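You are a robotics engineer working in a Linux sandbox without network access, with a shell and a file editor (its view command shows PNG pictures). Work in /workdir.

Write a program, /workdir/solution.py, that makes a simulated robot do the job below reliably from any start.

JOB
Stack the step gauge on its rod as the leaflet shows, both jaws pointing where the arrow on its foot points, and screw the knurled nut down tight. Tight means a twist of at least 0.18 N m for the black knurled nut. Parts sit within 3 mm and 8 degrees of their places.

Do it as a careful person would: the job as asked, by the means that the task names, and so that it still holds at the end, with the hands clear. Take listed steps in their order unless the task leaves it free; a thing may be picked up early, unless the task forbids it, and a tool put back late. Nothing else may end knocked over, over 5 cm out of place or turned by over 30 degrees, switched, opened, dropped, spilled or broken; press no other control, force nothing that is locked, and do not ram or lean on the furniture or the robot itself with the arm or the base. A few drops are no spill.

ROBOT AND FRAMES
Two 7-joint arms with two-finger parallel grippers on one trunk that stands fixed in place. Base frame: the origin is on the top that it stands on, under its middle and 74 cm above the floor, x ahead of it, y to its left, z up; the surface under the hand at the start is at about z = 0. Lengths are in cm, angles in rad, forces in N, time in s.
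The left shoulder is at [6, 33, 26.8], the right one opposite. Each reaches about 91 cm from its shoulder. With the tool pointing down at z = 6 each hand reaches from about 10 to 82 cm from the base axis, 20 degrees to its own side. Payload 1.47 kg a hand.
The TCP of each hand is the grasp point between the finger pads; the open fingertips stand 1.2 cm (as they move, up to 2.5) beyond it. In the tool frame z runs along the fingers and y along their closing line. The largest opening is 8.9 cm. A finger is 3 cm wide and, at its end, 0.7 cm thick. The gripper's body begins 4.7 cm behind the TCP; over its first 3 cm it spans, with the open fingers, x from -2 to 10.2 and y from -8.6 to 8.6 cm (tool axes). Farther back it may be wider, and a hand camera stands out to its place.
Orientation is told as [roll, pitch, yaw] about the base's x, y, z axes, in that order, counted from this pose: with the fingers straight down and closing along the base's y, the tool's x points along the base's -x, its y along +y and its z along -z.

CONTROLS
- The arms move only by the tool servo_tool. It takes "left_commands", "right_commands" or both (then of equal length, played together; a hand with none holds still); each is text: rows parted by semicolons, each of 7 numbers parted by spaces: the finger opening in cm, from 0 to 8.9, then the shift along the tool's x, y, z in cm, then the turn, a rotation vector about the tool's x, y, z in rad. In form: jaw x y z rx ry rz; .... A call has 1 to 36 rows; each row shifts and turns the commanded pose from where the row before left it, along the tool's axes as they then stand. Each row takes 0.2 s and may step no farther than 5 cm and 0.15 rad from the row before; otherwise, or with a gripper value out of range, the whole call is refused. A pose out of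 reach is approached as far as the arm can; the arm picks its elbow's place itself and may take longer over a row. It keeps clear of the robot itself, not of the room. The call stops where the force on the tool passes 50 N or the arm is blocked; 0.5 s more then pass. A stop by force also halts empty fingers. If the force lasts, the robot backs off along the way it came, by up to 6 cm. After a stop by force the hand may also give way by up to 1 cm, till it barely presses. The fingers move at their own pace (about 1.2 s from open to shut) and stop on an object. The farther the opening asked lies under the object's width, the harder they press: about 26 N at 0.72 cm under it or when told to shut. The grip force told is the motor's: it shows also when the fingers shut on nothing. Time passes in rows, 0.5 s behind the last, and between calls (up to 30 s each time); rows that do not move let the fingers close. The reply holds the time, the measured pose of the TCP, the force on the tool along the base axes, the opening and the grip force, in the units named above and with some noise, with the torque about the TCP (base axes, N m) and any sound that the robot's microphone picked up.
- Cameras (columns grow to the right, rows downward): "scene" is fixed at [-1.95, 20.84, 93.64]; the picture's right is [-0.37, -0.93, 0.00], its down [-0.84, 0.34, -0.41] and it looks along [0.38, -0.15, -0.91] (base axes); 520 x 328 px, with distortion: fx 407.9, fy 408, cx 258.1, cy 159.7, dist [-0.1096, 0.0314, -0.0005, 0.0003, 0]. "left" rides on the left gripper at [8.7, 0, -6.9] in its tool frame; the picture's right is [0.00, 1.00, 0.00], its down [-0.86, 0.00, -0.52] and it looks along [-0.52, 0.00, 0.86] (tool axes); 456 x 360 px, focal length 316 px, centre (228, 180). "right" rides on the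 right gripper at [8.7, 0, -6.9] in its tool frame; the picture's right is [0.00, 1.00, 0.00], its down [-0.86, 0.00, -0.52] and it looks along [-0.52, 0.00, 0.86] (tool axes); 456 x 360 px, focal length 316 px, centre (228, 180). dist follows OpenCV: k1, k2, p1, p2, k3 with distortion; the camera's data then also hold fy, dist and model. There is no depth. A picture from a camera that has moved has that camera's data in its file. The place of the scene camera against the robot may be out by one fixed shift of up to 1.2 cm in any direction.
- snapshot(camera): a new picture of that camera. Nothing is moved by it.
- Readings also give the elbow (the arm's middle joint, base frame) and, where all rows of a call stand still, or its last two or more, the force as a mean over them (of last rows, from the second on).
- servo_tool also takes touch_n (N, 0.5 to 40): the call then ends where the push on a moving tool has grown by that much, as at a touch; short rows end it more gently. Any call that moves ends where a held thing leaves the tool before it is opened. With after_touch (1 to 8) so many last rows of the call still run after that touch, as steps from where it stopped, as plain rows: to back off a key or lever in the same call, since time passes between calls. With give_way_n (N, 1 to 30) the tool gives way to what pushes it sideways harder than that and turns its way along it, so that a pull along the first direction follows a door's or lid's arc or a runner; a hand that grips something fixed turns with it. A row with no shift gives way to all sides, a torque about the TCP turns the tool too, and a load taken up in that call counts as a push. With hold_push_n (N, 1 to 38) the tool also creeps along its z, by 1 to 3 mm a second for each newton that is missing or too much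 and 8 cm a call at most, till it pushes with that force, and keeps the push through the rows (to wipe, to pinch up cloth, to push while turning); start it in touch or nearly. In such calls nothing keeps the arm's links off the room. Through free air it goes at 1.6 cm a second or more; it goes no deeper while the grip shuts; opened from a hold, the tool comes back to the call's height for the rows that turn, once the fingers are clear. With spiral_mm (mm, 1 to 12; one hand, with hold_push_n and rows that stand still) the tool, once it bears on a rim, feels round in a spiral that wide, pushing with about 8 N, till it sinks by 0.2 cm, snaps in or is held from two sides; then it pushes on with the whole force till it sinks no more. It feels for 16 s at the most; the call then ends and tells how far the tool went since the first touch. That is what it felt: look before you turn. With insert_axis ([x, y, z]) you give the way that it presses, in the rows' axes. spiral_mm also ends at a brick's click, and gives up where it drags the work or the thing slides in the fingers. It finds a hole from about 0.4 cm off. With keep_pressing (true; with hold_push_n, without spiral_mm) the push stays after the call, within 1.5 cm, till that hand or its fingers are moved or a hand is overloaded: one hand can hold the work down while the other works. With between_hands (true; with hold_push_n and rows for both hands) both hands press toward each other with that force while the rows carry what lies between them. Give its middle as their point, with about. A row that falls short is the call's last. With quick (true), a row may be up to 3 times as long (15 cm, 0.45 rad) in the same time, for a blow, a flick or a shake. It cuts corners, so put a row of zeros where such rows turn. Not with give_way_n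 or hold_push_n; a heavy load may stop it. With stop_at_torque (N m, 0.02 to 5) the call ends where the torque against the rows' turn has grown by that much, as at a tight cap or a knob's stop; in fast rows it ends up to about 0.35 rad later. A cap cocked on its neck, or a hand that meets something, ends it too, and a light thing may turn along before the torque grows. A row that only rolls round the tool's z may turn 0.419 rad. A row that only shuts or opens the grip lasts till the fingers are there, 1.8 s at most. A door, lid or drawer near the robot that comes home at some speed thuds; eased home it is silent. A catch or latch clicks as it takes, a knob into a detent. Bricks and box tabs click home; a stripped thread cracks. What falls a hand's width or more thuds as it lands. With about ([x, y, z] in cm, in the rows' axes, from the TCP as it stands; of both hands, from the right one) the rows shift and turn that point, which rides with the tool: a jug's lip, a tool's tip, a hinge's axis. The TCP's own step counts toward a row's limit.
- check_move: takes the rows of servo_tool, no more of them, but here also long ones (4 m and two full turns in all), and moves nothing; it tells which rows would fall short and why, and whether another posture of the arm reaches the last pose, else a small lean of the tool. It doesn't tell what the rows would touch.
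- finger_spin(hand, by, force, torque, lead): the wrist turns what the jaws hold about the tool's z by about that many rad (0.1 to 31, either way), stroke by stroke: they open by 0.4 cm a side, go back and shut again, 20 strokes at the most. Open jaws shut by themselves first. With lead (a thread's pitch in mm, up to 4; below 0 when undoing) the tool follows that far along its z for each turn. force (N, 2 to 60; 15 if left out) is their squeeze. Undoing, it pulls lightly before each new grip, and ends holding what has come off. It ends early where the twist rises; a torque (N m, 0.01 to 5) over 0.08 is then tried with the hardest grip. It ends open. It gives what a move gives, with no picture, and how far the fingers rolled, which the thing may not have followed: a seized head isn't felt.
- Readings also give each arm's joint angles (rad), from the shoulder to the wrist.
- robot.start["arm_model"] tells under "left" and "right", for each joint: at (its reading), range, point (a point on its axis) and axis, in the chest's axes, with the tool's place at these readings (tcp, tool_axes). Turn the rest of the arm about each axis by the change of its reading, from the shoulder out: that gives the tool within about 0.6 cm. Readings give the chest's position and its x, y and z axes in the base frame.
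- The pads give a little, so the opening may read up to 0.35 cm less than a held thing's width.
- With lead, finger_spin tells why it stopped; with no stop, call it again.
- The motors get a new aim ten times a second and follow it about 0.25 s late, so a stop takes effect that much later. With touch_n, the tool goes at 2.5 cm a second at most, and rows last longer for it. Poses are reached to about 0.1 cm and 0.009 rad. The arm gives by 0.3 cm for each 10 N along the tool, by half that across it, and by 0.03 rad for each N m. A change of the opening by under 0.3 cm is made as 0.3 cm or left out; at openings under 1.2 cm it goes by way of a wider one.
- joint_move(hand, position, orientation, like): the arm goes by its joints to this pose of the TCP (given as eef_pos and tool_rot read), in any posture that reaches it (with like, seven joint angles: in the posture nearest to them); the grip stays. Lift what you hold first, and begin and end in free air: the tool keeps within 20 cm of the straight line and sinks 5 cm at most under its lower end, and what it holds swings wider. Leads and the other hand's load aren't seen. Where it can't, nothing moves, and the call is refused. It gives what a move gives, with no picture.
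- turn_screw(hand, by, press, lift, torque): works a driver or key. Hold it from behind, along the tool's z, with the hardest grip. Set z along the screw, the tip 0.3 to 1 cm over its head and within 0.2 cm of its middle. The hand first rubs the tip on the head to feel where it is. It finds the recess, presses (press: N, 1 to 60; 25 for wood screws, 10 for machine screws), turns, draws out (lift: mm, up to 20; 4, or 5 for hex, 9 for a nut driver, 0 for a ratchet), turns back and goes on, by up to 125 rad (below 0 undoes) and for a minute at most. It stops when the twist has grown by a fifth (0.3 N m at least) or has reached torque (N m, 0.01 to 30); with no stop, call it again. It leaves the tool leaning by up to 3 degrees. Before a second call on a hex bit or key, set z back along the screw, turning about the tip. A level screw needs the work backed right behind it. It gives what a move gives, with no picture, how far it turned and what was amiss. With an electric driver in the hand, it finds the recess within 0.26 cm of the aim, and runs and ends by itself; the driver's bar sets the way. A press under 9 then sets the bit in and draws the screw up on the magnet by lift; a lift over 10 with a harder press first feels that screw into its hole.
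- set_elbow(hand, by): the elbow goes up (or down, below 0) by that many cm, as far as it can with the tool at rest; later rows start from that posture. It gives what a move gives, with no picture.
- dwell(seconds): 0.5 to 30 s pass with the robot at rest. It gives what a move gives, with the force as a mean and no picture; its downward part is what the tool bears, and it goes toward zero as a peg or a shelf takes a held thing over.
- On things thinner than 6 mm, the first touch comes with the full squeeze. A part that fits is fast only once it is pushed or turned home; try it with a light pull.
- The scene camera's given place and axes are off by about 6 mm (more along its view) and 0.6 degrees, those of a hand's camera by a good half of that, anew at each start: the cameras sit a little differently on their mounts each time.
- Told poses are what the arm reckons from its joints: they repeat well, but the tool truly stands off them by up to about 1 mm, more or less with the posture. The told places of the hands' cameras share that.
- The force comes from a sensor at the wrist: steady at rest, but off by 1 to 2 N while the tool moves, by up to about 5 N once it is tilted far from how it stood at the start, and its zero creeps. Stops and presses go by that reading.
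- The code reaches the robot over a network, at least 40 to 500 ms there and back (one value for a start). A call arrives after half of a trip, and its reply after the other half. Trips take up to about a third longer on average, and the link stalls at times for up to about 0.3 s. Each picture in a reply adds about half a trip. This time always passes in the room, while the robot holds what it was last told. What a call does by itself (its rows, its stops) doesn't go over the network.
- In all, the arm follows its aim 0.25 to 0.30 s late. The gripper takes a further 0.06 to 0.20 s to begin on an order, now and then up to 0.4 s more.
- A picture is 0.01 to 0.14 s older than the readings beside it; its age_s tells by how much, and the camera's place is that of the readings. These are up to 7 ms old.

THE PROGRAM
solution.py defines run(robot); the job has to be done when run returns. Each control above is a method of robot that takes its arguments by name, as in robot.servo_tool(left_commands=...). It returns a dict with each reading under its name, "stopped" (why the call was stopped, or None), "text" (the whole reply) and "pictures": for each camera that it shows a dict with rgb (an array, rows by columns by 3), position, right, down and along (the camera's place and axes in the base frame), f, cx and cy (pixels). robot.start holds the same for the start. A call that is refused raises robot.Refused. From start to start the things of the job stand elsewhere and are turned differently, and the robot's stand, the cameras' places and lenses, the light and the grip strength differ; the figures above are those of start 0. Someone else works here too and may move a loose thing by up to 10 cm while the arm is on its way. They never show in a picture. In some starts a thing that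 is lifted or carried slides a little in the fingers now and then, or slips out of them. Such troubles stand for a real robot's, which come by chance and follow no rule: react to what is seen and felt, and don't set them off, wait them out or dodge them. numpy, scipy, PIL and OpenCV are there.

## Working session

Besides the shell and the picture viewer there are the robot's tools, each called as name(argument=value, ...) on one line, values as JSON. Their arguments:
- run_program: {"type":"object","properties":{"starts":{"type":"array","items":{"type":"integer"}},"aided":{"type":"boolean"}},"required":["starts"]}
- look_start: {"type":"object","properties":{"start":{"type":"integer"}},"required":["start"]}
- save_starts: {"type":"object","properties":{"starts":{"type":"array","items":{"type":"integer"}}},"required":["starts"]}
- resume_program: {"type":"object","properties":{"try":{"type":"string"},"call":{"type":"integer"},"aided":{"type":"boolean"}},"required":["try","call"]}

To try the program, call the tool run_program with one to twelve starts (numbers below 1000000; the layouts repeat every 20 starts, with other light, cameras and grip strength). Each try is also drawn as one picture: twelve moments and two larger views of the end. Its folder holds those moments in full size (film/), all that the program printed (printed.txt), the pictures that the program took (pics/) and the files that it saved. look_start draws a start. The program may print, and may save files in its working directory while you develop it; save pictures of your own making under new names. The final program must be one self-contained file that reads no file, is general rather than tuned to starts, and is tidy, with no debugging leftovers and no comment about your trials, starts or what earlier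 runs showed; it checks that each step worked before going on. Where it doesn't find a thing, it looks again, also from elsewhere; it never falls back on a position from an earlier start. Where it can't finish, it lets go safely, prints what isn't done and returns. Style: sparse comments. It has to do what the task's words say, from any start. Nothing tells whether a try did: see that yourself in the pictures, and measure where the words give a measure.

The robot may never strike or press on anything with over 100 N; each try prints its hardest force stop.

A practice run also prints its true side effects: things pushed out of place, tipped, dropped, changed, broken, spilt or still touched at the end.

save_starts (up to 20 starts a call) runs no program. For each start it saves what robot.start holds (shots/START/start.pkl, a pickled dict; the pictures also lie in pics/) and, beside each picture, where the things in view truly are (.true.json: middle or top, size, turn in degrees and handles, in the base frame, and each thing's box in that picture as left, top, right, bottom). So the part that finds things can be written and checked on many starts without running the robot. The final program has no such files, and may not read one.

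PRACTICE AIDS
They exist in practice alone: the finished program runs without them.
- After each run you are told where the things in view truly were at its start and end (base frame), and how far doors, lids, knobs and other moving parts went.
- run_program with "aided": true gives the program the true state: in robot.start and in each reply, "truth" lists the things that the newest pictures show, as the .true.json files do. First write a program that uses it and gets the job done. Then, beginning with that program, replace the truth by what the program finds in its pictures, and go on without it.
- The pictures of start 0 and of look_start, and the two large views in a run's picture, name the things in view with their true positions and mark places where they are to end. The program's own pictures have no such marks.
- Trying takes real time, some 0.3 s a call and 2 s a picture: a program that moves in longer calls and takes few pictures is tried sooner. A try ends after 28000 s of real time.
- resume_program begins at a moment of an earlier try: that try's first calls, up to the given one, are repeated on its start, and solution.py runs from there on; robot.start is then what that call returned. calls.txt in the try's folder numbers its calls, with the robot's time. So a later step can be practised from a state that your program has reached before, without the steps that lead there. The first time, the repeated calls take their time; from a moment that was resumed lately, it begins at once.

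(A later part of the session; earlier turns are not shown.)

```bash
cd /workdir; cat src/00_head.py src/10_shapes.py src/20_view.py
```

```text
"""Stacks the step gauge on its rod and screws the knurled nut down. Units: cm, rad, N."""
import contextlib
import itertools

import cv2
import numpy as np
from scipy import ndimage, sparse
from scipy.linalg import block_diag
from scipy.optimize import linear_sum_assignment
from scipy.sparse import csgraph
from scipy.spatial.transform import Rotation

HANDS = ("left", "right")
X, Y, Z = np.eye(3)
TOOL_DOWN = np.diag([-1.0, 1.0, -1.0])
CAMERA_AT = np.array([8.7, 0.0, -6.9])
CAMERA_AXES = np.array([[0.0, 1.0, 0.0], [-0.856, 0.0, -0.517], [-0.517, 0.0, 0.856]]).T
rad = np.radians


class Trouble(Exception):
    """A step did not work."""


class Unreachable(Trouble):
    """The arm cannot go there."""


class Missing(Trouble):
    """A thing is not where it was last seen."""


class Slipped(Missing):
    """The fingers have lost their part."""


class Lost(Trouble):
    """A part is not found anywhere."""


def turn(vector):
    return Rotation.from_rotvec(vector).as_matrix()


def turn_of(R):
    return Rotation.from_matrix(R).as_rotvec()


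def unit(v):
    return v / np.maximum(np.linalg.norm(v, axis=-1, keepdims=True), 1e-9)


def heading(v):
    return np.arctan2(v[1], v[0])


class Pose:
    def __init__(self, p=(0, 0, 0), R=np.eye(3)):
        self.p, self.R = np.array(p, float), np.array(R, float)

    def __matmul__(self, other):
        return Pose(self(other.p), self.R @ other.R)

    def __call__(self, points):
        return np.asarray(points) @ self.R.T + self.p

    def inverse(self):
        return Pose(-self.R.T @ self.p, self.R.T)

    def shifted(self, by):
        return Pose(self.p + by, self.R)


class Boxes:
    """Oriented boxes: middles, axes and half sizes."""

    def __init__(self, c=(), R=(), half=()):
        self.c = np.array(c, float).reshape(-1, 3)
        self.R = np.array(R, float).reshape(-1, 3, 3)
        self.half = np.array(half, float).reshape(-1, 3)

    @classmethod
    def spanning(cls, *spans):
        s = np.sort(np.array(spans, float).reshape(-1, 3, 2), axis=2)
        return cls(s.mean(2), [np.eye(3)] * len(s), (s[..., 1] - s[..., 0]) / 2)

    def __add__(self, other):
        return Boxes(np.r_[self.c, other.c], np.r_[self.R, other.R], np.r_[self.half, other.half])

    def at(self, pose):
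        return Boxes(pose(self.c), pose.R @ self.R, self.half)

    def grown(self, by):
        return Boxes(self.c, self.R, np.maximum(self.half + by, 0.01))

    def entry(self, eye, points):
        """At what share of the way from eye to each point the first box is met."""
        start = np.einsum("bij,bi->bj", self.R, eye - self.c)
        ray = (points.reshape(-1, 3) - eye) @ self.R
        ray[np.abs(ray) < 1e-9] = 1e-9
        middle, span = -start[:, None] / ray, self.half[:, None] / np.abs(ray)
        near, far = (middle - span).max(2), (middle + span).min(2)
        return np.where((near < far) & (far > 0), near, np.inf).min(0, initial=np.inf).reshape(points.shape[:-1])

    def hide(self, eye, points):
        return self.entry(eye, points) < 1

    def depth(self, points):
        """Distance of each point from the nearest box, below zero inside."""
        d = np.abs((points.reshape(1, -1, 3) - self.c[:, None]) @ self.R) - self.half[:, None]
        d = np.linalg.norm(np.maximum(d, 0), axis=2) + np.minimum(d.max(2), 0)
        return d.min(0, initial=99.0).reshape(points.shape[:-1])

    def gaps(self, others, within=3.0):
        """For each box a lower bound of its distance from the others (separating axes)."""
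        out = np.full(len(self.c), float(within))
        mine, theirs = ((np.abs(b.R) @ b.half[..., None])[..., 0] for b in (self, others))
        near = np.ones((len(self.c), len(others.c)), bool)
        for k in range(3):
            near &= np.abs(self.c[:, k, None] - others.c[:, k]) < mine[:, k, None] + theirs[:, k] + within
        i, j = np.nonzero(near)
        a, b = self.R[i].transpose(0, 2, 1), others.R[j].transpose(0, 2, 1)
        crossed = np.cross(a[:, :, None], b[:, None]).reshape(-1, 9, 3)
        axes = unit(np.concatenate([a, b, crossed], 1))
        apart = np.abs(axes @ (self.c[i] - others.c[j])[..., None]) - np.abs(axes @ self.R[i]) @ self.half[i, :, None]
        apart = (apart - np.abs(axes @ others.R[j]) @ others.half[j, :, None])[..., 0]
        apart[:, 6:][np.linalg.norm(crossed, axis=2) < 1e-3] = -99
        np.minimum.at(out, i, apart.max(1, initial=-99))
        return out


# Shapes. An edge row holds: point, tangent, the normals of both faces, outline-only flag, length it stands for.

def rectangle(x0, x1, y0, y1):
    return [(x0, y0), (x1, y0), (x1, y1), (x0, y1)]


def circle(radius, n=24, x=0.0):
    return [(x + radius * np.cos(a), radius * np.sin(a)) for a in np.arange(n) * 2 * np.pi / n]


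def line(a, b, step, first, second, outline=False, weight=1.0):
    a, b = np.array(a, float), np.array(b, float)
    length = np.linalg.norm(b - a)
    n = max(1, round(length / step))
    return [[*(a + (b - a) * (i + 0.5) / n), *unit(b - a), *first, *second, outline, weight * length / n]
            for i in range(n)]


def prism(corners, z0, z1, step, smooth=False, bottom=True, bevel=0.0):
    corners, rows = np.array(corners, float), []
    ahead = np.roll(corners, -1, 0)
    normals = np.cross(np.c_[unit(ahead - corners), np.zeros(len(corners))], Z)
    for i, (a, b) in enumerate(zip(corners, ahead)):
        rows += line([*a, z1], [*b, z1], step, Z, normals[i])
        rows += line([*a, z0], [*b, z0], step, -Z, normals[i]) if bottom else []
        rows += line([*a, z0], [*a, z1], step, normals[i - 1], normals[i], smooth)
    rows = np.array(rows)
    rows[:, :3] -= bevel * (rows[:, 6:9] + rows[:, 9:12]) * (1 - rows[:, 12:13])
    return rows.tolist()


class Kind:
    def __init__(self, name, edges, solid, hiding=None):
        self.name, self.edges, self.solid = name, np.array(edges, float), solid
        self.hiding = solid if hiding is None else hiding


def label_edges(weight):
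    marks = [(1.2, y, z) for y, z in rectangle(-1.0, 1.0, -0.32, 0.32)]
    return [row for R in (turn(Z * i * np.pi / 2) for i in range(4)) for a, b in zip(marks, np.roll(marks, 1, 0))
            for row in line(R @ a, R @ b, 0.35, R @ X, R @ X, weight=weight)]


def drum(radius, z0, z1):
    return Boxes([(0, 0, (z0 + z1) / 2)] * 6, [turn(Z * i * np.pi / 6) for i in range(6)],
                 [(0.98 * radius, 0.26 * radius, (z1 - z0) / 2)] * 6)


class Part(Kind):
    """A plate with an outline in x and y and a bore along z through the origin; the nut has a hub underneath.

    light and red are the ranges of its colour against the table; tilted by less than topple, it falls back upright."""

    def __init__(self, name, form, outline, height, light, red=(-4, 4), label=0.0, hub=0.0, bevel=0.016):
        self.form, self.outline, self.height, self.hub = form, np.array(outline, float), height, hub
        self.tones = np.array([light, red])
        self.topple = rad(22) if hub else np.arctan2(2.3, height) - rad(24)
        low, high = self.outline.min(0), self.outline.max(0)
        self.middle, top, bottom = np.array([*(low + high) / 2, 0]), height / 2, hub - height / 2
        self.corners = np.array([[*c, z] for c in outline for z in (bottom, top)])
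        edges = prism(outline, bottom, top, 0.3, form == "round", bevel=bevel) + (label_edges(label) if label else [])
        bore = circle(0.41, 12)
        for up, (a, b) in itertools.product((1, -1), zip(bore, np.roll(bore, 1, 0))):
            edges += line([*a, up * top], [*b, up * top], 1, up * Z, up * Z, weight=1.5)
        solid = {"block": Boxes.spanning([-1.2, 1.2, -1.2, 1.2, -top, top]), "round": drum(high[0], bottom, top),
                 "jaw": Boxes.spanning([-3.2, 1.2, -1.2, 1.2, -top, top], [-4.2, -3.2, -1.1, 1.1, -top, top],
                                       [-5.2, -4.2, -0.75, 0.75, -top, top])}[form]
        if hub:
            rows = np.array(prism(circle(0.95), -top, bottom, 0.3, True))
            rows = rows[rows[:, 8] < 0.5]
            rim = rows[:, 12] == 0
            rows[rim, 9:12] = unit(rows[rim, 9:12] - Z)
            edges, solid = edges + rows.tolist(), solid + drum(0.95, -top, bottom)
            self.corners = np.r_[self.corners, [[*c, -top] for c in circle(0.95)]]
        super().__init__(name, edges, solid)
        spins = {"block": 4, "jaw": 1, "round": 24}[form]
        self.symmetries = np.array([turn(Z * 2 * np.pi * i / spins) @ turn(X * flip)
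                                    for flip in ((0,) if hub else (0, np.pi)) for i in range(spins)])


SQUARE = rectangle(-1.2, 1.2, -1.2, 1.2)
BLADE = [(1.2, -1.2), (1.2, 1.2), (-3.2, 1.2), (-5.2, 0.4), (-5.2, -0.4), (-3.2, -1.2)]
TALL = Part("30 mm steel block", "block", SQUARE, 3.0, (-60, 50), label=0.5)
WHITE = Part("20 mm ceramic block", "block", SQUARE, 2.0, (-40, 50))
SHORT = Part("15 mm steel block", "block", SQUARE, 1.5, (-60, 50), label=0.5)
CARBIDE = Part("10 mm carbide block", "block", SQUARE, 1.0, (-95, -32), label=0.7)
JAW = Part("jaw", "jaw", BLADE, 1.0, (-95, 60), (6, 30))
COLLAR = Part("collar", "round", circle(1.09), 1.0, (-105, 10), (-35, -8), bevel=0.034)
NUT = Part("nut", "round", circle(1.39), 1.6, (-170, -78), hub=0.42, bevel=0.02)
STACK = (TALL, JAW, WHITE, CARBIDE, JAW, SHORT, COLLAR, NUT)

# The foot's origin lies under the rod, its fence stands toward +y and its arrow points along -x.
PLATE_TOP, STACK_BASE, FENCE_TOP, ROD_TOP, BOARD_TOP = 2.0, 2.2, 11.2, 14.6, 1.8
FOOT = Kind("foot",
            prism(rectangle(-6, 6, -4.24, 4.24), 0, PLATE_TOP - 0.06, 0.6, bottom=False)
            + prism(rectangle(-1.5, 1.5, 1.42, 2.32), PLATE_TOP, FENCE_TOP - 0.02, 0.4, bottom=False)
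            + [row for row in prism(circle(0.29), PLATE_TOP + 3, ROD_TOP - 0.1, 0.5, True, False) if row[12]],
            Boxes.spanning([-6, 6, -4.25, 4.25, 0, PLATE_TOP], [-1.5, 1.5, 1.4, 2.33, 0, FENCE_TOP],
                           [-0.3, 0.3, -0.3, 0.3, 0, ROD_TOP]),
            Boxes.spanning([-6, 6, -4.25, 4.25, 0, PLATE_TOP - 0.05], [-1.5, 1.5, 1.42, 2.32, 0, FENCE_TOP],
                           [-0.22, 0.22, -0.22, 0.22, 0, ROD_TOP]))
BOARD = Kind("board",
             [row for R in (turn(Z * i * np.pi / 2) for i in range(4))
              for row in line(R @ [7.97, -7, BOARD_TOP - 0.06], R @ [7.97, 7, BOARD_TOP - 0.06], 0.7, Z, R @ X, True)],
             Boxes.spanning([-8, 8, -7.6, 7.6, 0, BOARD_TOP], [-7.6, 7.6, -8, 8, 0, BOARD_TOP]))


def leaflet_kind():
    face = Pose((0, 0, 0.2), turn(X * rad(62)))
    strokes = [(-20.3, v, 20.3, v) for v in (0.8, 9.4, 18.0)] + [(-21, 0, 21, 0), (-21, 0, -21, 20), (21, 0, 21, 20)]
    strokes += [(-10.15, 0.8, -10.15, 20), (0, 9.4, 0, 20), (10.15, 9.4, 10.15, 20), (5.1, 0.8, 5.1, 9.4)]
    strokes += 2 * [(8, 1.15, 17.7, 1.15), (8, 7.7, 17.7, 7.7), (8, 1.15, 8, 7.7), (17.7, 1.15, 17.7, 7.7)]
    edges = [row for u0, v0, u1, v1 in strokes
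             for row in line(face([u0, v0, 0]), face([u1, v1, 0]), 2.5, face.R @ Z, face.R @ Z)]
    sheet = Boxes.spanning([-21, 21, 0, 30, -0.6, 0]).at(face)
    return Kind("leaflet", edges, sheet.grown(0.5) + Boxes.spanning([-21, 21, 1, 20, 0, 1], [-21, 21, 10, 20, 0, 20]), sheet)


LEAFLET = leaflet_kind()
BENCH = Kind("bench behind the leaflet", [], Boxes.spanning([10, 60, -90, 90, 0, 90]))
FINGER = np.array([[(1.5, 5.15, 1.14), (1.5, 4.75, 1.14)], [(1.1, 4.44, 1.11), (-0.9, 4.44, 1.11)],
                   [(-1.41, 4.44, 0.7), (-1.41, 4.44, -0.9)], [(1.5, 5.22, -0.4), (1.5, 5.22, 0.9)],
                   [(1.5, 5.32, -2.3), (1.5, 5.32, -0.9)]])
OPEN_FINGERS = Kind("outline of the open fingers",
                    [row for a, b in (*FINGER, *(FINGER[:, ::-1] * [1, -1, 1])) for row in line(a, b, 0.2, Z, -Z, weight=2)],
                    Boxes())
FIXED, FLAT, FREE = np.zeros((6, 0)), np.eye(6)[:, [0, 1, 5]], np.eye(6)


class Thing:
    """A kind at a pose; ways holds the motions (shift, turn) that a fit may give it."""

    def __init__(self, kind, pose, ways=FLAT):
        self.kind, self.pose, self.ways, self.score, self.share = kind, pose, ways, 0.0, 0.0

    @property
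    def middle(self):
        return self.pose(self.kind.middle)

    @property
    def tilt(self):
        return np.arccos(np.clip((self.kind.symmetries[:, :, 2] @ self.pose.R[2]).max(), -1, 1))


def solids(things):
    return sum((t.kind.solid.at(t.pose) for t in things), Boxes())


def hiders(things):
    return sum((t.kind.hiding.at(t.pose) for t in things), Boxes()).grown(-0.03)


# Pictures

CHANNELS = np.array([[35.0, 35, 35], [20, 0, -20], [-10, 20, -10]])
BINS = 8
NORMALS = np.arange(BINS) * np.pi / BINS
CHANCE = 0.33


def sample(image, uv):
    flat = np.asarray(uv, np.float32).reshape(-1, 2)
    rows = np.resize(flat, (len(flat) // 1024 + 1, 1024, 2)) if len(flat) else np.zeros((1, 1, 2), np.float32)
    out = cv2.remap(image, rows, None, cv2.INTER_LINEAR, borderMode=cv2.BORDER_REPLICATE)
    return out.reshape(-1, *image.shape[2:])[:len(flat)].reshape(uv.shape[:-1] + image.shape[2:])


class View:
    """A picture of a hand camera, with a map of its edges by direction."""

    def __init__(self, picture, arm):
        self.mount = Pose(picture["position"], np.array([picture[k] for k in ("right", "down", "along")]).T)
        self.arm, self.tool = arm, self.mount @ Pose(CAMERA_AT, CAMERA_AXES).inverse()
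        self.f, self.centre = picture["f"], np.array([picture["cx"], picture["cy"]]) - 0.5
        self.fingers = finger_boxes(arm.span + 0.3 if arm.held else arm.width).at(self.tool)
        self.held = arm.held.solid.at(self.tool @ arm.grasp) if arm.held else Boxes()
        rgb = cv2.GaussianBlur(picture["rgb"].astype(np.float32), (0, 0), 0.7) + 40
        self.size = np.array(rgb.shape[1::-1])
        self.image, self.tone = cv2.transform(rgb, CHANNELS), cv2.transform(np.log(rgb), CHANNELS)
        self.gain = 1 / cv2.GaussianBlur(rgb.mean(2), (0, 0), 5)
        self.table = np.median(self.tone[rgb[..., 1] >= np.median(rgb[..., 1])][::7], 0)
        self.edges = self.edge_maps()

    def edge_maps(self):
        dx, dy = (cv2.Sobel(self.image, -1, *d, scale=1 / 8) for d in ((1, 0), (0, 1)))
        x, y = np.meshgrid(np.arange(-4, 5), np.arange(-4, 5))
        slopes, ridges = [], []
        for c, s in zip(np.cos(NORMALS), np.sin(NORMALS)):
            across, along = x * c + y * s, y * c - x * s
            stroke = np.exp(-(across / 0.6) ** 2 - (along / 2.6) ** 2)
            slope = cv2.filter2D(dx * float(c) + dy * float(s), -1, stroke / stroke.sum())
            slope = np.sqrt(cv2.transform(slope * slope, np.ones((1, 3))))
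            beside = np.exp(-((np.abs(across) - 2.2) / 0.6) ** 2 - (along / 0.8) ** 2)
            crest = cv2.dilate(slope, ((np.abs(along) < 0.6) & (np.abs(across) < 1.6)).astype(np.uint8))
            ridges.append(self.gain * np.maximum(slope - cv2.filter2D(slope, -1, beside / beside.sum()), 0))
            slopes.append((slope, crest))
        (slope, crest), ridge = np.swapaxes(slopes, 0, 1), np.array(ridges)
        floor = 0.5 + 1.5 * float(np.median((slope * self.gain)[:, ::4, ::4]))
        own = (slope / (slope.max(0) + 1e-6) * (slope / (crest + 1e-6)) ** 2) ** 2
        return ridge ** 2 / (ridge ** 2 + floor ** 2) * own

    @property
    def eye(self):
        return self.mount @ Pose(self.arm.lens[:3], turn(self.arm.lens[3:]))

    def project(self, points):
        eye = self.eye
        q = (points - eye.p) @ eye.R
        return q[..., :2] / np.maximum(q[..., 2:], 0.1) * self.f + self.centre

    def scale(self, point):
        return self.f / max(1.0, (point - self.eye.p) @ self.eye.R[:, 2])

    def shows(self, points, cover=Boxes()):
        uv = self.project(points)
        inside = ((uv > 3) & (uv < self.size - 4)).all(-1)
        return inside & ~(self.fingers.grown(0.08) + self.held + cover).hide(self.eye.p, points)

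    def trace(self, edges, R, p):
        """Edge points for one or many rotations: places, pixels, pixel normals and visible length in cm."""
        back = np.swapaxes(R, -1, -2)
        points = edges[:, :3] @ back + p
        sight = unit(self.eye.p - points)
        first, second = [((edges[:, k:k + 3] @ back) * sight).sum(-1) for k in (6, 9)]
        facing = np.where(edges[:, 12] > 0, (first > 0) != (second > 0), (first > 0) | (second > 0))
        facing &= (edges[:, 6:9] != edges[:, 9:12]).any(1) | (first > 0.2)
        tangent = edges[:, 3:6] @ back
        uv = self.project(points)
        along = unit(self.project(points + 0.01 * tangent) - uv)
        length = edges[:, 13] * np.linalg.norm(np.cross(tangent, sight), axis=-1) * facing
        return points, uv, along[..., ::-1] * [-1, 1], length

    def visible(self, thing, cover):
        points, uv, normal, length = self.trace(thing.kind.edges, thing.pose.R, thing.pose.p)
        if not isinstance(thing.kind, Part):
            cover = cover + hiders([thing]).grown(-0.04)
        keep = length > 0.01
        keep[keep] = self.shows(points[keep], cover)
        return points[keep], uv[keep], normal[keep], length[keep]

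    def strength(self, uv, normal, maps=None):
        maps = self.edges if maps is None else maps
        u, v = np.moveaxis(np.clip(np.round(uv), 0, self.size - 1).astype(int), -1, 0)
        return maps[bin_of(normal), v, u]

    def widened(self, pixels):
        size = 2 * max(1, round(pixels)) + 1
        return np.array([cv2.blur(cv2.dilate(m, np.ones((size, size))), (size, size)) for m in self.edges])

    def patch(self, spot, axes, cell, half):
        """The edge maps beyond chance around spot, widened, on a grid across the line of sight."""
        steps = np.arange(-2 * half, 2 * half + 1) * cell / 2
        uv = self.project(spot + steps[:, None] * axes[0] + steps[:, None, None] * axes[1])
        fine = np.array([sample(m, uv) for m in self.edges])
        fine = np.maximum(fine, 0.8 * np.maximum(np.roll(fine, 1, 0), np.roll(fine, -1, 0)))
        wide = np.array([cv2.GaussianBlur(cv2.dilate(m, np.ones((3, 3))), (0, 0), 0.8) for m in fine])
        return ((wide - CHANCE) * ((uv > 0) & (uv < self.size)).all(-1))[:, ::2, ::2].astype(np.float32)

    def silhouette(self, boxes):
        mask = np.zeros(self.size[::-1], np.uint8)
        signs = np.array(list(itertools.product((-1, 1), repeat=3)))
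        for c, R, half in zip(boxes.c, boxes.R, boxes.half):
            corners = c + signs * half @ R.T
            ahead = (corners - self.eye.p) @ self.eye.R[:, 2] > 0.5
            if ahead.sum() > 2:
                cv2.fillConvexPoly(mask, cv2.convexHull(np.round(self.project(corners[ahead])).astype(np.int32)), 1)
        return mask > 0

    def offsets(self, uv, normal, reach):
        """How far along each normal the picture's edge lies, and how clear it is."""
        steps = np.arange(-reach - 0.5, reach + 0.6, 0.25)
        along = normal[:, None, ::-1] * [-1, 1]
        profile = sum(sample(self.image, uv[:, None] + steps[:, None] * normal[:, None] + k * along) for k in (-1.2, 0, 1.2))
        slope, steps = np.linalg.norm(profile[:, 4:] - profile[:, :-4], axis=2) / 3, steps[2:-2]
        slope = ndimage.gaussian_filter1d(slope, 1.2, axis=1, mode="nearest") * sample(self.gain, uv)[:, None]
        peak = np.zeros(slope.shape, bool)
        peak[:, 1:-1] = (slope[:, 1:-1] >= slope[:, 2:]) & (slope[:, 1:-1] >= slope[:, :-2])
        merit = peak * slope / (slope + 8) * np.exp(-(steps / reach) ** 2)
        best, rows = np.clip(merit.argmax(1), 1, len(steps) - 2), np.arange(len(uv))
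        a, b, c = (slope[rows, best + k] for k in (-1, 0, 1))
        fine = np.clip((a - c) / np.minimum(a - 2 * b + c, -1e-6), -1, 1) / 8
        return steps[best] + fine, peak.any(1) * b ** 2 / (b ** 2 + 16)


def looks_of(thing, view, frame):
    """A kind made of the level edges that the picture shows on a part, print and all, in the given frame."""
    bins, v, u = np.nonzero(view.edges > np.maximum(0.6, 0.99 * view.edges.max(0)))
    normal = np.c_[np.cos(NORMALS[bins]), np.sin(NORMALS[bins])]
    near = view.silhouette(solids([thing]).grown(0.1))[v, u] & (np.abs(normal[:, 1]) > 0.3) & ((u + v) % 3 == 0)
    uv, normal, eye = np.c_[u, v][near], normal[near], view.eye
    uv = uv + view.offsets(uv, normal, 1.5)[0][:, None] * normal
    rays = np.c_[(uv - view.centre) / view.f, np.ones(len(uv))] @ eye.R.T
    exact, wide = (solids([thing]).grown(by).entry(eye.p, eye.p + rays) for by in (0.0, 0.1))
    depth = np.where(exact < wide + 0.5, exact, wide + 0.1)
    tangent, facing = np.c_[-normal[:, 1], normal[:, 0], 0 * depth.clip(0, 1)] @ eye.R.T @ frame.R, -unit(rays) @ frame.R
    rows = np.c_[frame.inverse()(eye.p + rays * np.minimum(depth, 99)[:, None]), tangent, facing, facing, 0 * bins[near], 3 * depth / view.f]
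    return Kind(thing.kind.name, rows[depth < 99], Boxes())


def bin_of(normal):
    return np.round(np.arctan2(normal[..., 1], normal[..., 0]) * BINS / np.pi).astype(int) % BINS


def fit(things, views, reaches, cover=Boxes(), lenses=()):
    """Draws the things' edges onto the pictures' edges; also corrects the cameras of the arms in lenses."""
    ends = np.cumsum([0] + [t.ways.shape[1] for t in things] + [6] * len(lenses))
    prior = block_diag(*[np.diag(np.abs(t.ways).T @ [2, 2, 2, 5, 5, 5]) for t in things], *[a.lens_weight for a in lenses])
    moved, normal_matrix = np.zeros(ends[-1]), prior
    for reach in reaches:
        rows, gaps, weights = [], [], []
        for (i, thing), view in itertools.product(enumerate(things), views):
            points, uv, normal, length = view.visible(thing, cover + hiders(things[:i] + things[i + 1:]))
            if len(uv) < 3:
                continue
            gap, clear = view.offsets(uv, normal, reach)
            eye = view.eye
            q = (points - eye.p) @ eye.R
            a = np.c_[normal, -(normal * q[:, :2]).sum(1) / q[:, 2]] * view.f / q[:, 2:]
            b = a @ eye.R.T
            J = np.zeros((len(uv), ends[-1]))
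            J[:, ends[i]:ends[i + 1]] = np.c_[b, np.cross(points - thing.pose.p, b)] @ thing.ways
            if view.arm in lenses:
                k = len(things) + lenses.index(view.arm)
                J[:, ends[k]:ends[k + 1]] = np.c_[-a, np.cross(a, q)]
            rows.append(J)
            gaps.append(gap)
            weights.append(clear * np.minimum(length, 0.4))
        if not rows:
            return
        J, gap, weight = np.concatenate(rows), np.concatenate(gaps), np.concatenate(weights)
        step = np.zeros(ends[-1])
        for width in (0.7, 0.4, 0.25):
            w = weight / (1 + ((gap - J @ step) / (width * reach)) ** 2)
            normal_matrix = J.T * w @ J + prior
            step = np.linalg.solve(normal_matrix, J.T @ (w * gap) - prior @ moved)
        for thing, a, b in zip(things, ends, ends[1:]):
            motion = thing.ways @ step[a:b]
            thing.pose = Pose(thing.pose.p + motion[:3], turn(motion[3:]) @ thing.pose.R)
        for arm, a in zip(lenses, ends[len(things):]):
            arm.lens = arm.lens + step[a:a + 6]
            moved[a:a + 6] += step[a:a + 6]
    for arm, a in zip(lenses, ends[len(things):]):
        arm.lens_weight = np.linalg.inv(np.linalg.inv(normal_matrix)[a:a + 6, a:a + 6])


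def camera_offset(view):
    """How the camera sits on its hand, and how surely, from the dark outline of the wide open fingers."""
    arm, view.fingers = view.arm, Boxes()
    points, _, outward, _ = view.trace(OPEN_FINGERS.edges, view.tool.R, view.tool.p)
    shifts = np.array(list(itertools.product(np.arange(-10, 11), repeat=3))) * [0.08, 0.08, 0.15]
    uv = view.project(points - (shifts @ view.mount.R.T)[:, None])
    contrast = np.tanh((sample(view.tone, uv + 2 * outward) - sample(view.tone, uv - 2 * outward))[..., 0] / 60).mean(1)
    if contrast.max() > 0.4:
        arm.lens = np.r_[shifts[contrast.argmax()], 0, 0, 0]
        fit([Thing(OPEN_FINGERS, view.tool, FIXED)], [view], (3, 2, 1.5), lenses=[arm])
    return arm.lens, arm.lens_weight


def evidence(thing, views, cover=Boxes()):
    """Edge length per picture that is found beyond chance, and the share of the visible edges that is found."""
    found = total = 0.0
    for view in views:
        _, uv, normal, length = view.visible(thing, cover)
        strength = np.max([view.strength(uv + k * normal, normal) * (1 - 0.15 * abs(k)) for k in (-1.4, -0.7, 0, 0.7, 1.4)], 0)
        found, total = found + strength @ length, total + length.sum()
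    return (found - CHANCE * total) / len(views), found / max(total, 1.0)
```

```bash
cd /workdir; cat src/22_find.py
```

```text
# Finding things

def table_grid(xs, ys, z):
    return np.array([(x, y, z) for x in xs for y in ys], float)


def find_fixture(kind, views, xs, ys, yaws):
    """The best place on the table for a large thing, searched on a grid."""
    edges = kind.edges[kind.edges[:, 12] == 0][::2] if kind is FOOT else kind.edges[::1 + len(kind.edges) // 130]
    grid = table_grid(xs, ys, 0)
    scores = np.zeros((len(yaws), len(grid)))
    for view in views:
        maps = view.widened(0.4 * view.scale(grid.mean(0)))
        maps -= maps.mean() + 0.1
        for i, yaw in enumerate(yaws):
            points, _, normal, length = view.trace(edges, turn(Z * yaw), grid.mean(0))
            uv = view.project(points[length > 0] + (grid - grid.mean(0))[:, None])
            inside = ((uv > 0) & (uv < view.size)).all(-1)
            scores[i] += (view.strength(uv, normal[length > 0], maps) * inside) @ length[length > 0]
    tried = []
    for _ in range(8):
        i, j = np.unravel_index(scores.argmax(), scores.shape)
        scores[np.ix_(np.cos(yaws - yaws[i]) > 0.97, np.linalg.norm(grid - grid[j], axis=1) < 2.5)] = -np.inf
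        thing = Thing(kind, Pose(grid[j], turn(Z * yaws[i])))
        fit([thing], views, (8, 6, 4))
        for view in views:
            copy = Thing(kind, thing.pose)
            fit([copy], [view], (5, 3))
            thing.score += evidence(copy, [view])[0] / len(views)
        tried.append(thing)
    return max(tried, key=lambda t: t.score)


def settled(thing, views, cover=Boxes()):
    """The best of the fits that start at and around the thing's pose."""
    tried = [Thing(thing.kind, thing.pose @ Pose(step)) for step in table_grid((0, -0.9, 0.9), (0, -0.9, 0.9), 0)]
    for copy in tried:
        fit([copy], views, (8, 6, 4, 3, 2), cover)
        copy.score, copy.share = evidence(copy, views, cover)
    return max(tried, key=lambda t: t.score)


def find_boards(views, others):
    """The grey board is a square that is bluer than the table, the beige one a redder square."""
    xs, ys = np.arange(4, 62, 0.4), np.arange(-58, 58, 0.4)
    grid, total, count = table_grid(xs, ys, BOARD_TOP), 0.0, 0.0
    for view in views:
        seen = view.shows(grid, solids(others))
        red = sample(view.tone, view.project(grid))[:, 1]
        total, count = total + (red - np.median(red[seen])) * seen, count + seen
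    tint = np.clip(total / np.maximum(count, 1), -1.8, 3.0).reshape(len(xs), -1).astype(np.float32)
    yaws, offsets = rad(np.arange(0, 90, 3)), table_grid(np.arange(-36, 37) * 0.4, np.arange(-36, 37) * 0.4, 0)
    scores = []
    for yaw in yaws:
        reach = np.abs(offsets @ turn(Z * yaw)).max(1).reshape(73, 73)
        inner, outer = reach < 8, (reach >= 8) & (reach < 10)
        scores.append(cv2.filter2D(tint, -1, inner / inner.sum() - outer / outer.sum()).ravel())
    boards = []
    for signed in (-np.array(scores), np.array(scores)):
        i, j = np.unravel_index(signed.argmax(), signed.shape)
        boards.append(Thing(BOARD, Pose(grid[j] * [1, 1, 0], turn(Z * yaws[i]))))
        boards[-1].score = signed[i, j]
    return boards


def unexplained(views, things, grid):
    """For points over the table: how many edges and how much brass no known thing accounts for."""
    boards = [t for t in things if t.kind is BOARD]
    bulk = solids([t for t in things if t.kind is not BOARD]).grown(0.25) + BASES
    total, count = np.zeros((2, len(grid))), np.zeros(len(grid))
    for view in views:
        maps, blind = view.edges.copy(), view.silhouette(bulk + view.fingers.grown(0.2) + view.held.grown(0.3))
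        for board, side in itertools.product(boards, range(4)):
            face = board.pose @ Pose(R=turn(Z * side * np.pi / 2))
            band = view.silhouette(Boxes.spanning([7.6, 8.4, -8.3, 8.3, 0, BOARD_TOP]).at(face))
            ends = view.project(face([[8, -8, 1], [8, 8, 1]]))
            k = bin_of((ends[1] - ends[0])[::-1] * [-1, 1])
            maps[(k + np.arange(-1, 2)) % BINS] *= ~band
        scale = view.scale(grid.mean(0))
        dense = np.array([cv2.GaussianBlur(m ** 2 * ~blind, (0, 0), 0.9 * scale) for m in maps])
        dense = np.sqrt(dense * np.roll(dense, BINS // 2, 0)).sum(0) * scale
        brass = np.float32(12) * ((view.tone[..., 1] > view.table[1] + 7) & ~blind)
        uv = view.project(grid)
        seen = view.shows(grid) & (sample(blind.astype(np.float32), uv) < 0.5)
        total += np.array([sample(dense, uv), sample(cv2.GaussianBlur(brass, (0, 0), 1.3 * scale), uv)]) * seen
        count += seen
    return total / (count + 0.5)


def attitudes(part):
    """Rotations that cover every way the part can lie, about 11 degrees apart."""
    step = 0.2 if part.form != "jaw" else 0.15
    if part.form == "jaw":
        ups = [(p, r) for p in np.arange(-5, 6) * step for r in np.linspace(0, np.pi, 10, endpoint=False)]
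        leans = [turn(Y * p) @ turn(X * r) for p, r in ups]
    else:
        spins = {"block": np.pi / 2, "round": 0.01}[part.form]
        leans = [turn(X * tilt) @ turn(Z * spin) for tilt in np.arange(17 if part.hub else 9) * np.pi / 16
                 for spin in np.linspace(0, spins, max(1, round(np.sin(tilt) * spins / step)), endpoint=False)]
    yaws = turn(np.linspace(0, 2 * np.pi, round(2 * np.pi / step / 4) * 4, endpoint=False)[:, None] * Z)
    return (yaws[:, None] @ np.array(leans)).reshape(-1, 3, 3).astype(np.float32)


ATTITUDES = {part: attitudes(part) for part in STACK}


def guesses(part, spot, views, count):
    """The poses near spot whose edges suit the pictures best: so many level ones, and so many of any lean."""
    cell, play = 0.25, 10
    rotations, edges = ATTITUDES[part], part.edges[::2].astype(np.float32)
    half = int(np.linalg.norm(part.corners - part.middle, axis=1).max() / cell) + 1
    steps = np.array(list(itertools.product(np.arange(-4, 5) * 0.4, np.arange(-4, 5) * 0.4, np.arange(-3, 5) * 0.4)))
    scores = np.zeros((len(rotations), len(steps)), np.float32)
    for view in views:
        sight = unit(view.eye.p - spot)
        right = unit(np.cross(sight, view.eye.R[:, 1]))
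        axes = np.array([right, np.cross(right, sight), sight], np.float32)
        local = axes @ rotations
        u, v = np.moveaxis(np.round(local[:, :2] @ (edges[:, :3] - part.middle).T / cell).astype(int) + half, 1, 0)
        du, dv = np.moveaxis(local[:, :2] @ edges[:, 3:6].T, 1, 0)
        first, second = (local[:, 2] @ edges[:, k:k + 3].T > 0.05 for k in (6, 9))
        length = 2 * edges[:, 13] * np.hypot(du, dv) * np.where(edges[:, 12] > 0, first != second, first | second)
        bins = np.round(np.arctan2(du, -dv) * BINS / np.pi).astype(int) % BINS
        side, seen = 2 * half + 1, length > 0
        template = sparse.csr_matrix((length[seen], ((bins * side + v) * side + u)[seen], np.r_[0, seen.sum(1).cumsum()]),
                                     (len(rotations), BINS * side * side))
        patch = view.patch(spot, axes, cell, half + play)
        windows = np.lib.stride_tricks.sliding_window_view(patch, (2 * play + 1,) * 2, (1, 2))
        shift = np.clip(np.round(steps @ axes[:2].T / cell).astype(int) + play, 0, 2 * play)
        scores += (template @ windows.reshape(BINS * side * side, -1))[:, shift[:, 1] * (2 * play + 1) + shift[:, 0]]
    lowest = (rotations[:, 2] @ (part.corners - part.middle).T).min(1)[:, None] + spot[2] + steps[:, 2]
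    scores[(lowest < -0.6) | (lowest > BOARD_TOP + 0.6)] = -np.inf
    lean = np.abs(rotations[:, 2, 2])
    steady = (lean > 0.99) | (lean < 0.1)
    for allowed in count * [steady] + count * [np.ones_like(steady)]:
        i, j = np.unravel_index(np.where(allowed[:, None], scores, -np.inf).argmax(), scores.shape)
        R = turn(turn_of(rotations[i]))
        yield Thing(part, Pose(spot + steps[j] - R @ part.middle, R), FREE)
        alike = (rotations.reshape(-1, 9) @ (R @ part.symmetries).reshape(-1, 9).T).max(1) > 1 + 2 * np.cos(0.45)
        scores[alike] = -np.inf


def colour_fault(thing, views, cover):
    """How far the colour of a part lies outside the range of its kind."""
    part, rows = thing.kind, []
    ring = np.array([[*c, 0] for c in part.outline[::len(part.outline) // 4]])
    for view in views:
        face = np.sign((view.eye.p - thing.pose.p) @ thing.pose.R[:, 2]) * part.height / 2 * Z
        points = thing.pose(np.r_[0.6 * ring + face, 0.5 * ring])
        seen = view.shows(points, cover)
        if seen.sum() > 3:
            rows.append(np.median(sample(view.tone, view.project(points[seen])), 0)[:2] - view.table[:2])
    tone = np.median(rows, 0) if rows else part.tones.mean(1)
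    return np.abs(tone - np.clip(tone, *part.tones.T)) @ [0.1, 0.7]


def ground(things, point):
    """Height of the board or of the foot's plate under a point, else of the table."""
    tops = {BOARD: BOARD_TOP, FOOT: PLATE_TOP}
    return max((tops[t.kind] for t in things if t.kind in tops and solids([t]).depth(np.array([*point[:2], 0.9])) < 0),
               default=0.0)


def laid_flat(part, R):
    """The rotation nearest to R in which the part lies on a face, or on its rim."""
    up = R[2]
    faces = [Z, -Z] + {"block": [X, -X, Y, -Y], "jaw": [Y, -Y], "round": [unit(up * [1, 1, 0])]}[part.form]
    face = R @ max(faces, key=lambda f: f @ up)
    return turn(unit(np.cross(face, Z)) * np.arccos(min(1.0, face[2]))) @ R


def standing(part, R, middle, height):
    """The pose with this rotation whose middle is over the given one and whose lowest point is at height."""
    return Pose([*(middle - R @ part.middle)[:2], height - (part.corners @ R[2]).min()], R)


def refined(thing, views, others):
    """Fits a part to the pictures, freely and lying flat, and rates it by edges, colour and support."""
    part, cover = thing.kind, hiders(others)
    near, far = Thing(part, thing.pose, FREE), Thing(part, thing.pose, FREE)
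    fit([far], views, np.array([0.6, 0.45, 0.3]) * views[0].scale(thing.middle), cover)
    for start in (near, far):
        fit([start], views, (4, 3, 2, 1.5), cover)
    free = max(near, far, key=lambda t: evidence(t, views, cover)[0])
    options, R = [free], laid_flat(part, free.pose.R)
    flat = Thing(part, standing(part, R, free.middle, ground(others, free.middle)))
    slant = np.linalg.norm(turn_of(R @ free.pose.R.T))
    if slant < 0.3 and abs(flat.middle[2] - free.middle[2]) < 0.6:
        fit([flat], views, (3, 2, 1.5), cover)
        options.append(flat)
    for option in options:
        lowest = option.pose(part.corners)[:, 2].min()
        gap = min(lowest, solids([option]).gaps(solids(others)).min())
        option.score, option.share = evidence(option, views, cover)
        option.score += 0.6 * (option is flat) - 6 * max(0.0, abs(gap) - 0.2)
        above = min(lowest, lowest - ground(others, option.middle), key=abs)
        option.pose = option.pose.shifted(-above * Z * (abs(above) < 0.3))
    best = max(options, key=lambda t: t.score)
    if slant < 0.1:
        options[-1].score, options[-1].share, best = best.score, best.share, options[-1]
    best.score -= colour_fault(best, views, cover)
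    return best


def best_views(views, spot, others, count=5):
    cover = hiders([t for t in others if t.kind is not BOARD])
    around = spot + np.array([X, -X, Y, -Y]) + 0.3 * Z
    return sorted((v for v in views if v.shows(around, cover).sum() > 2), key=lambda v: -v.scale(spot))[:count]


def read_spot(spot, kinds, views, others, count=4):
    """For each kind its best pose near spot."""
    return {kind: max((refined(guess, views, others) for guess in guesses(kind, spot, views, count)),
                      key=lambda t: t.score) for kind in kinds}


def find_parts(wanted, views, known, extra_spots=()):
    """Searches the pictures for the wanted parts, and returns those that it finds."""
    grid = table_grid(np.arange(2, 62, 0.4), np.arange(-62, 62, 0.4), BOARD_TOP)
    clutter, brass = unexplained(views, known, grid)
    spots, taken = [], []

    def examine(spot, kinds, least):
        near = best_views(views, spot, known)
        if len(near) > 1:
            options = read_spot(spot, kinds, near, known + taken)
            best = max(options.values(), key=lambda t: t.score)
            if best.score > least and (solids(taken).depth(best.middle) > 0.2):
                spots.append(options)
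                taken.append(best)
                beside = solids([best]).depth(grid * [1, 1, 0] + best.middle[2] * Z) < 1.2
                clutter[beside] = brass[beside] = 0

    for heat, group in ((brass, [k for k in wanted if k is JAW]), (clutter, [k for k in wanted if k is not JAW])):
        for _ in range(len(group) and len(group) + 4 + len(extra_spots)):
            spot = grid[heat.argmax()]
            if heat.max() > 2.0:
                examine(spot, set(group), 1.5)
            heat[np.linalg.norm(grid - spot, axis=1) < 1.6] = 0
    for spot in extra_spots:
        examine(spot, set(wanted), 2.5)
    if not spots:
        return []
    scores = np.array([[max(0.0, s[k].score) if k in s else 0.0 for k in wanted] for s in spots])
    return [spots[i][wanted[j]] for i, j in zip(*linear_sum_assignment(-scores)) if scores[i, j] > 1.5]
```

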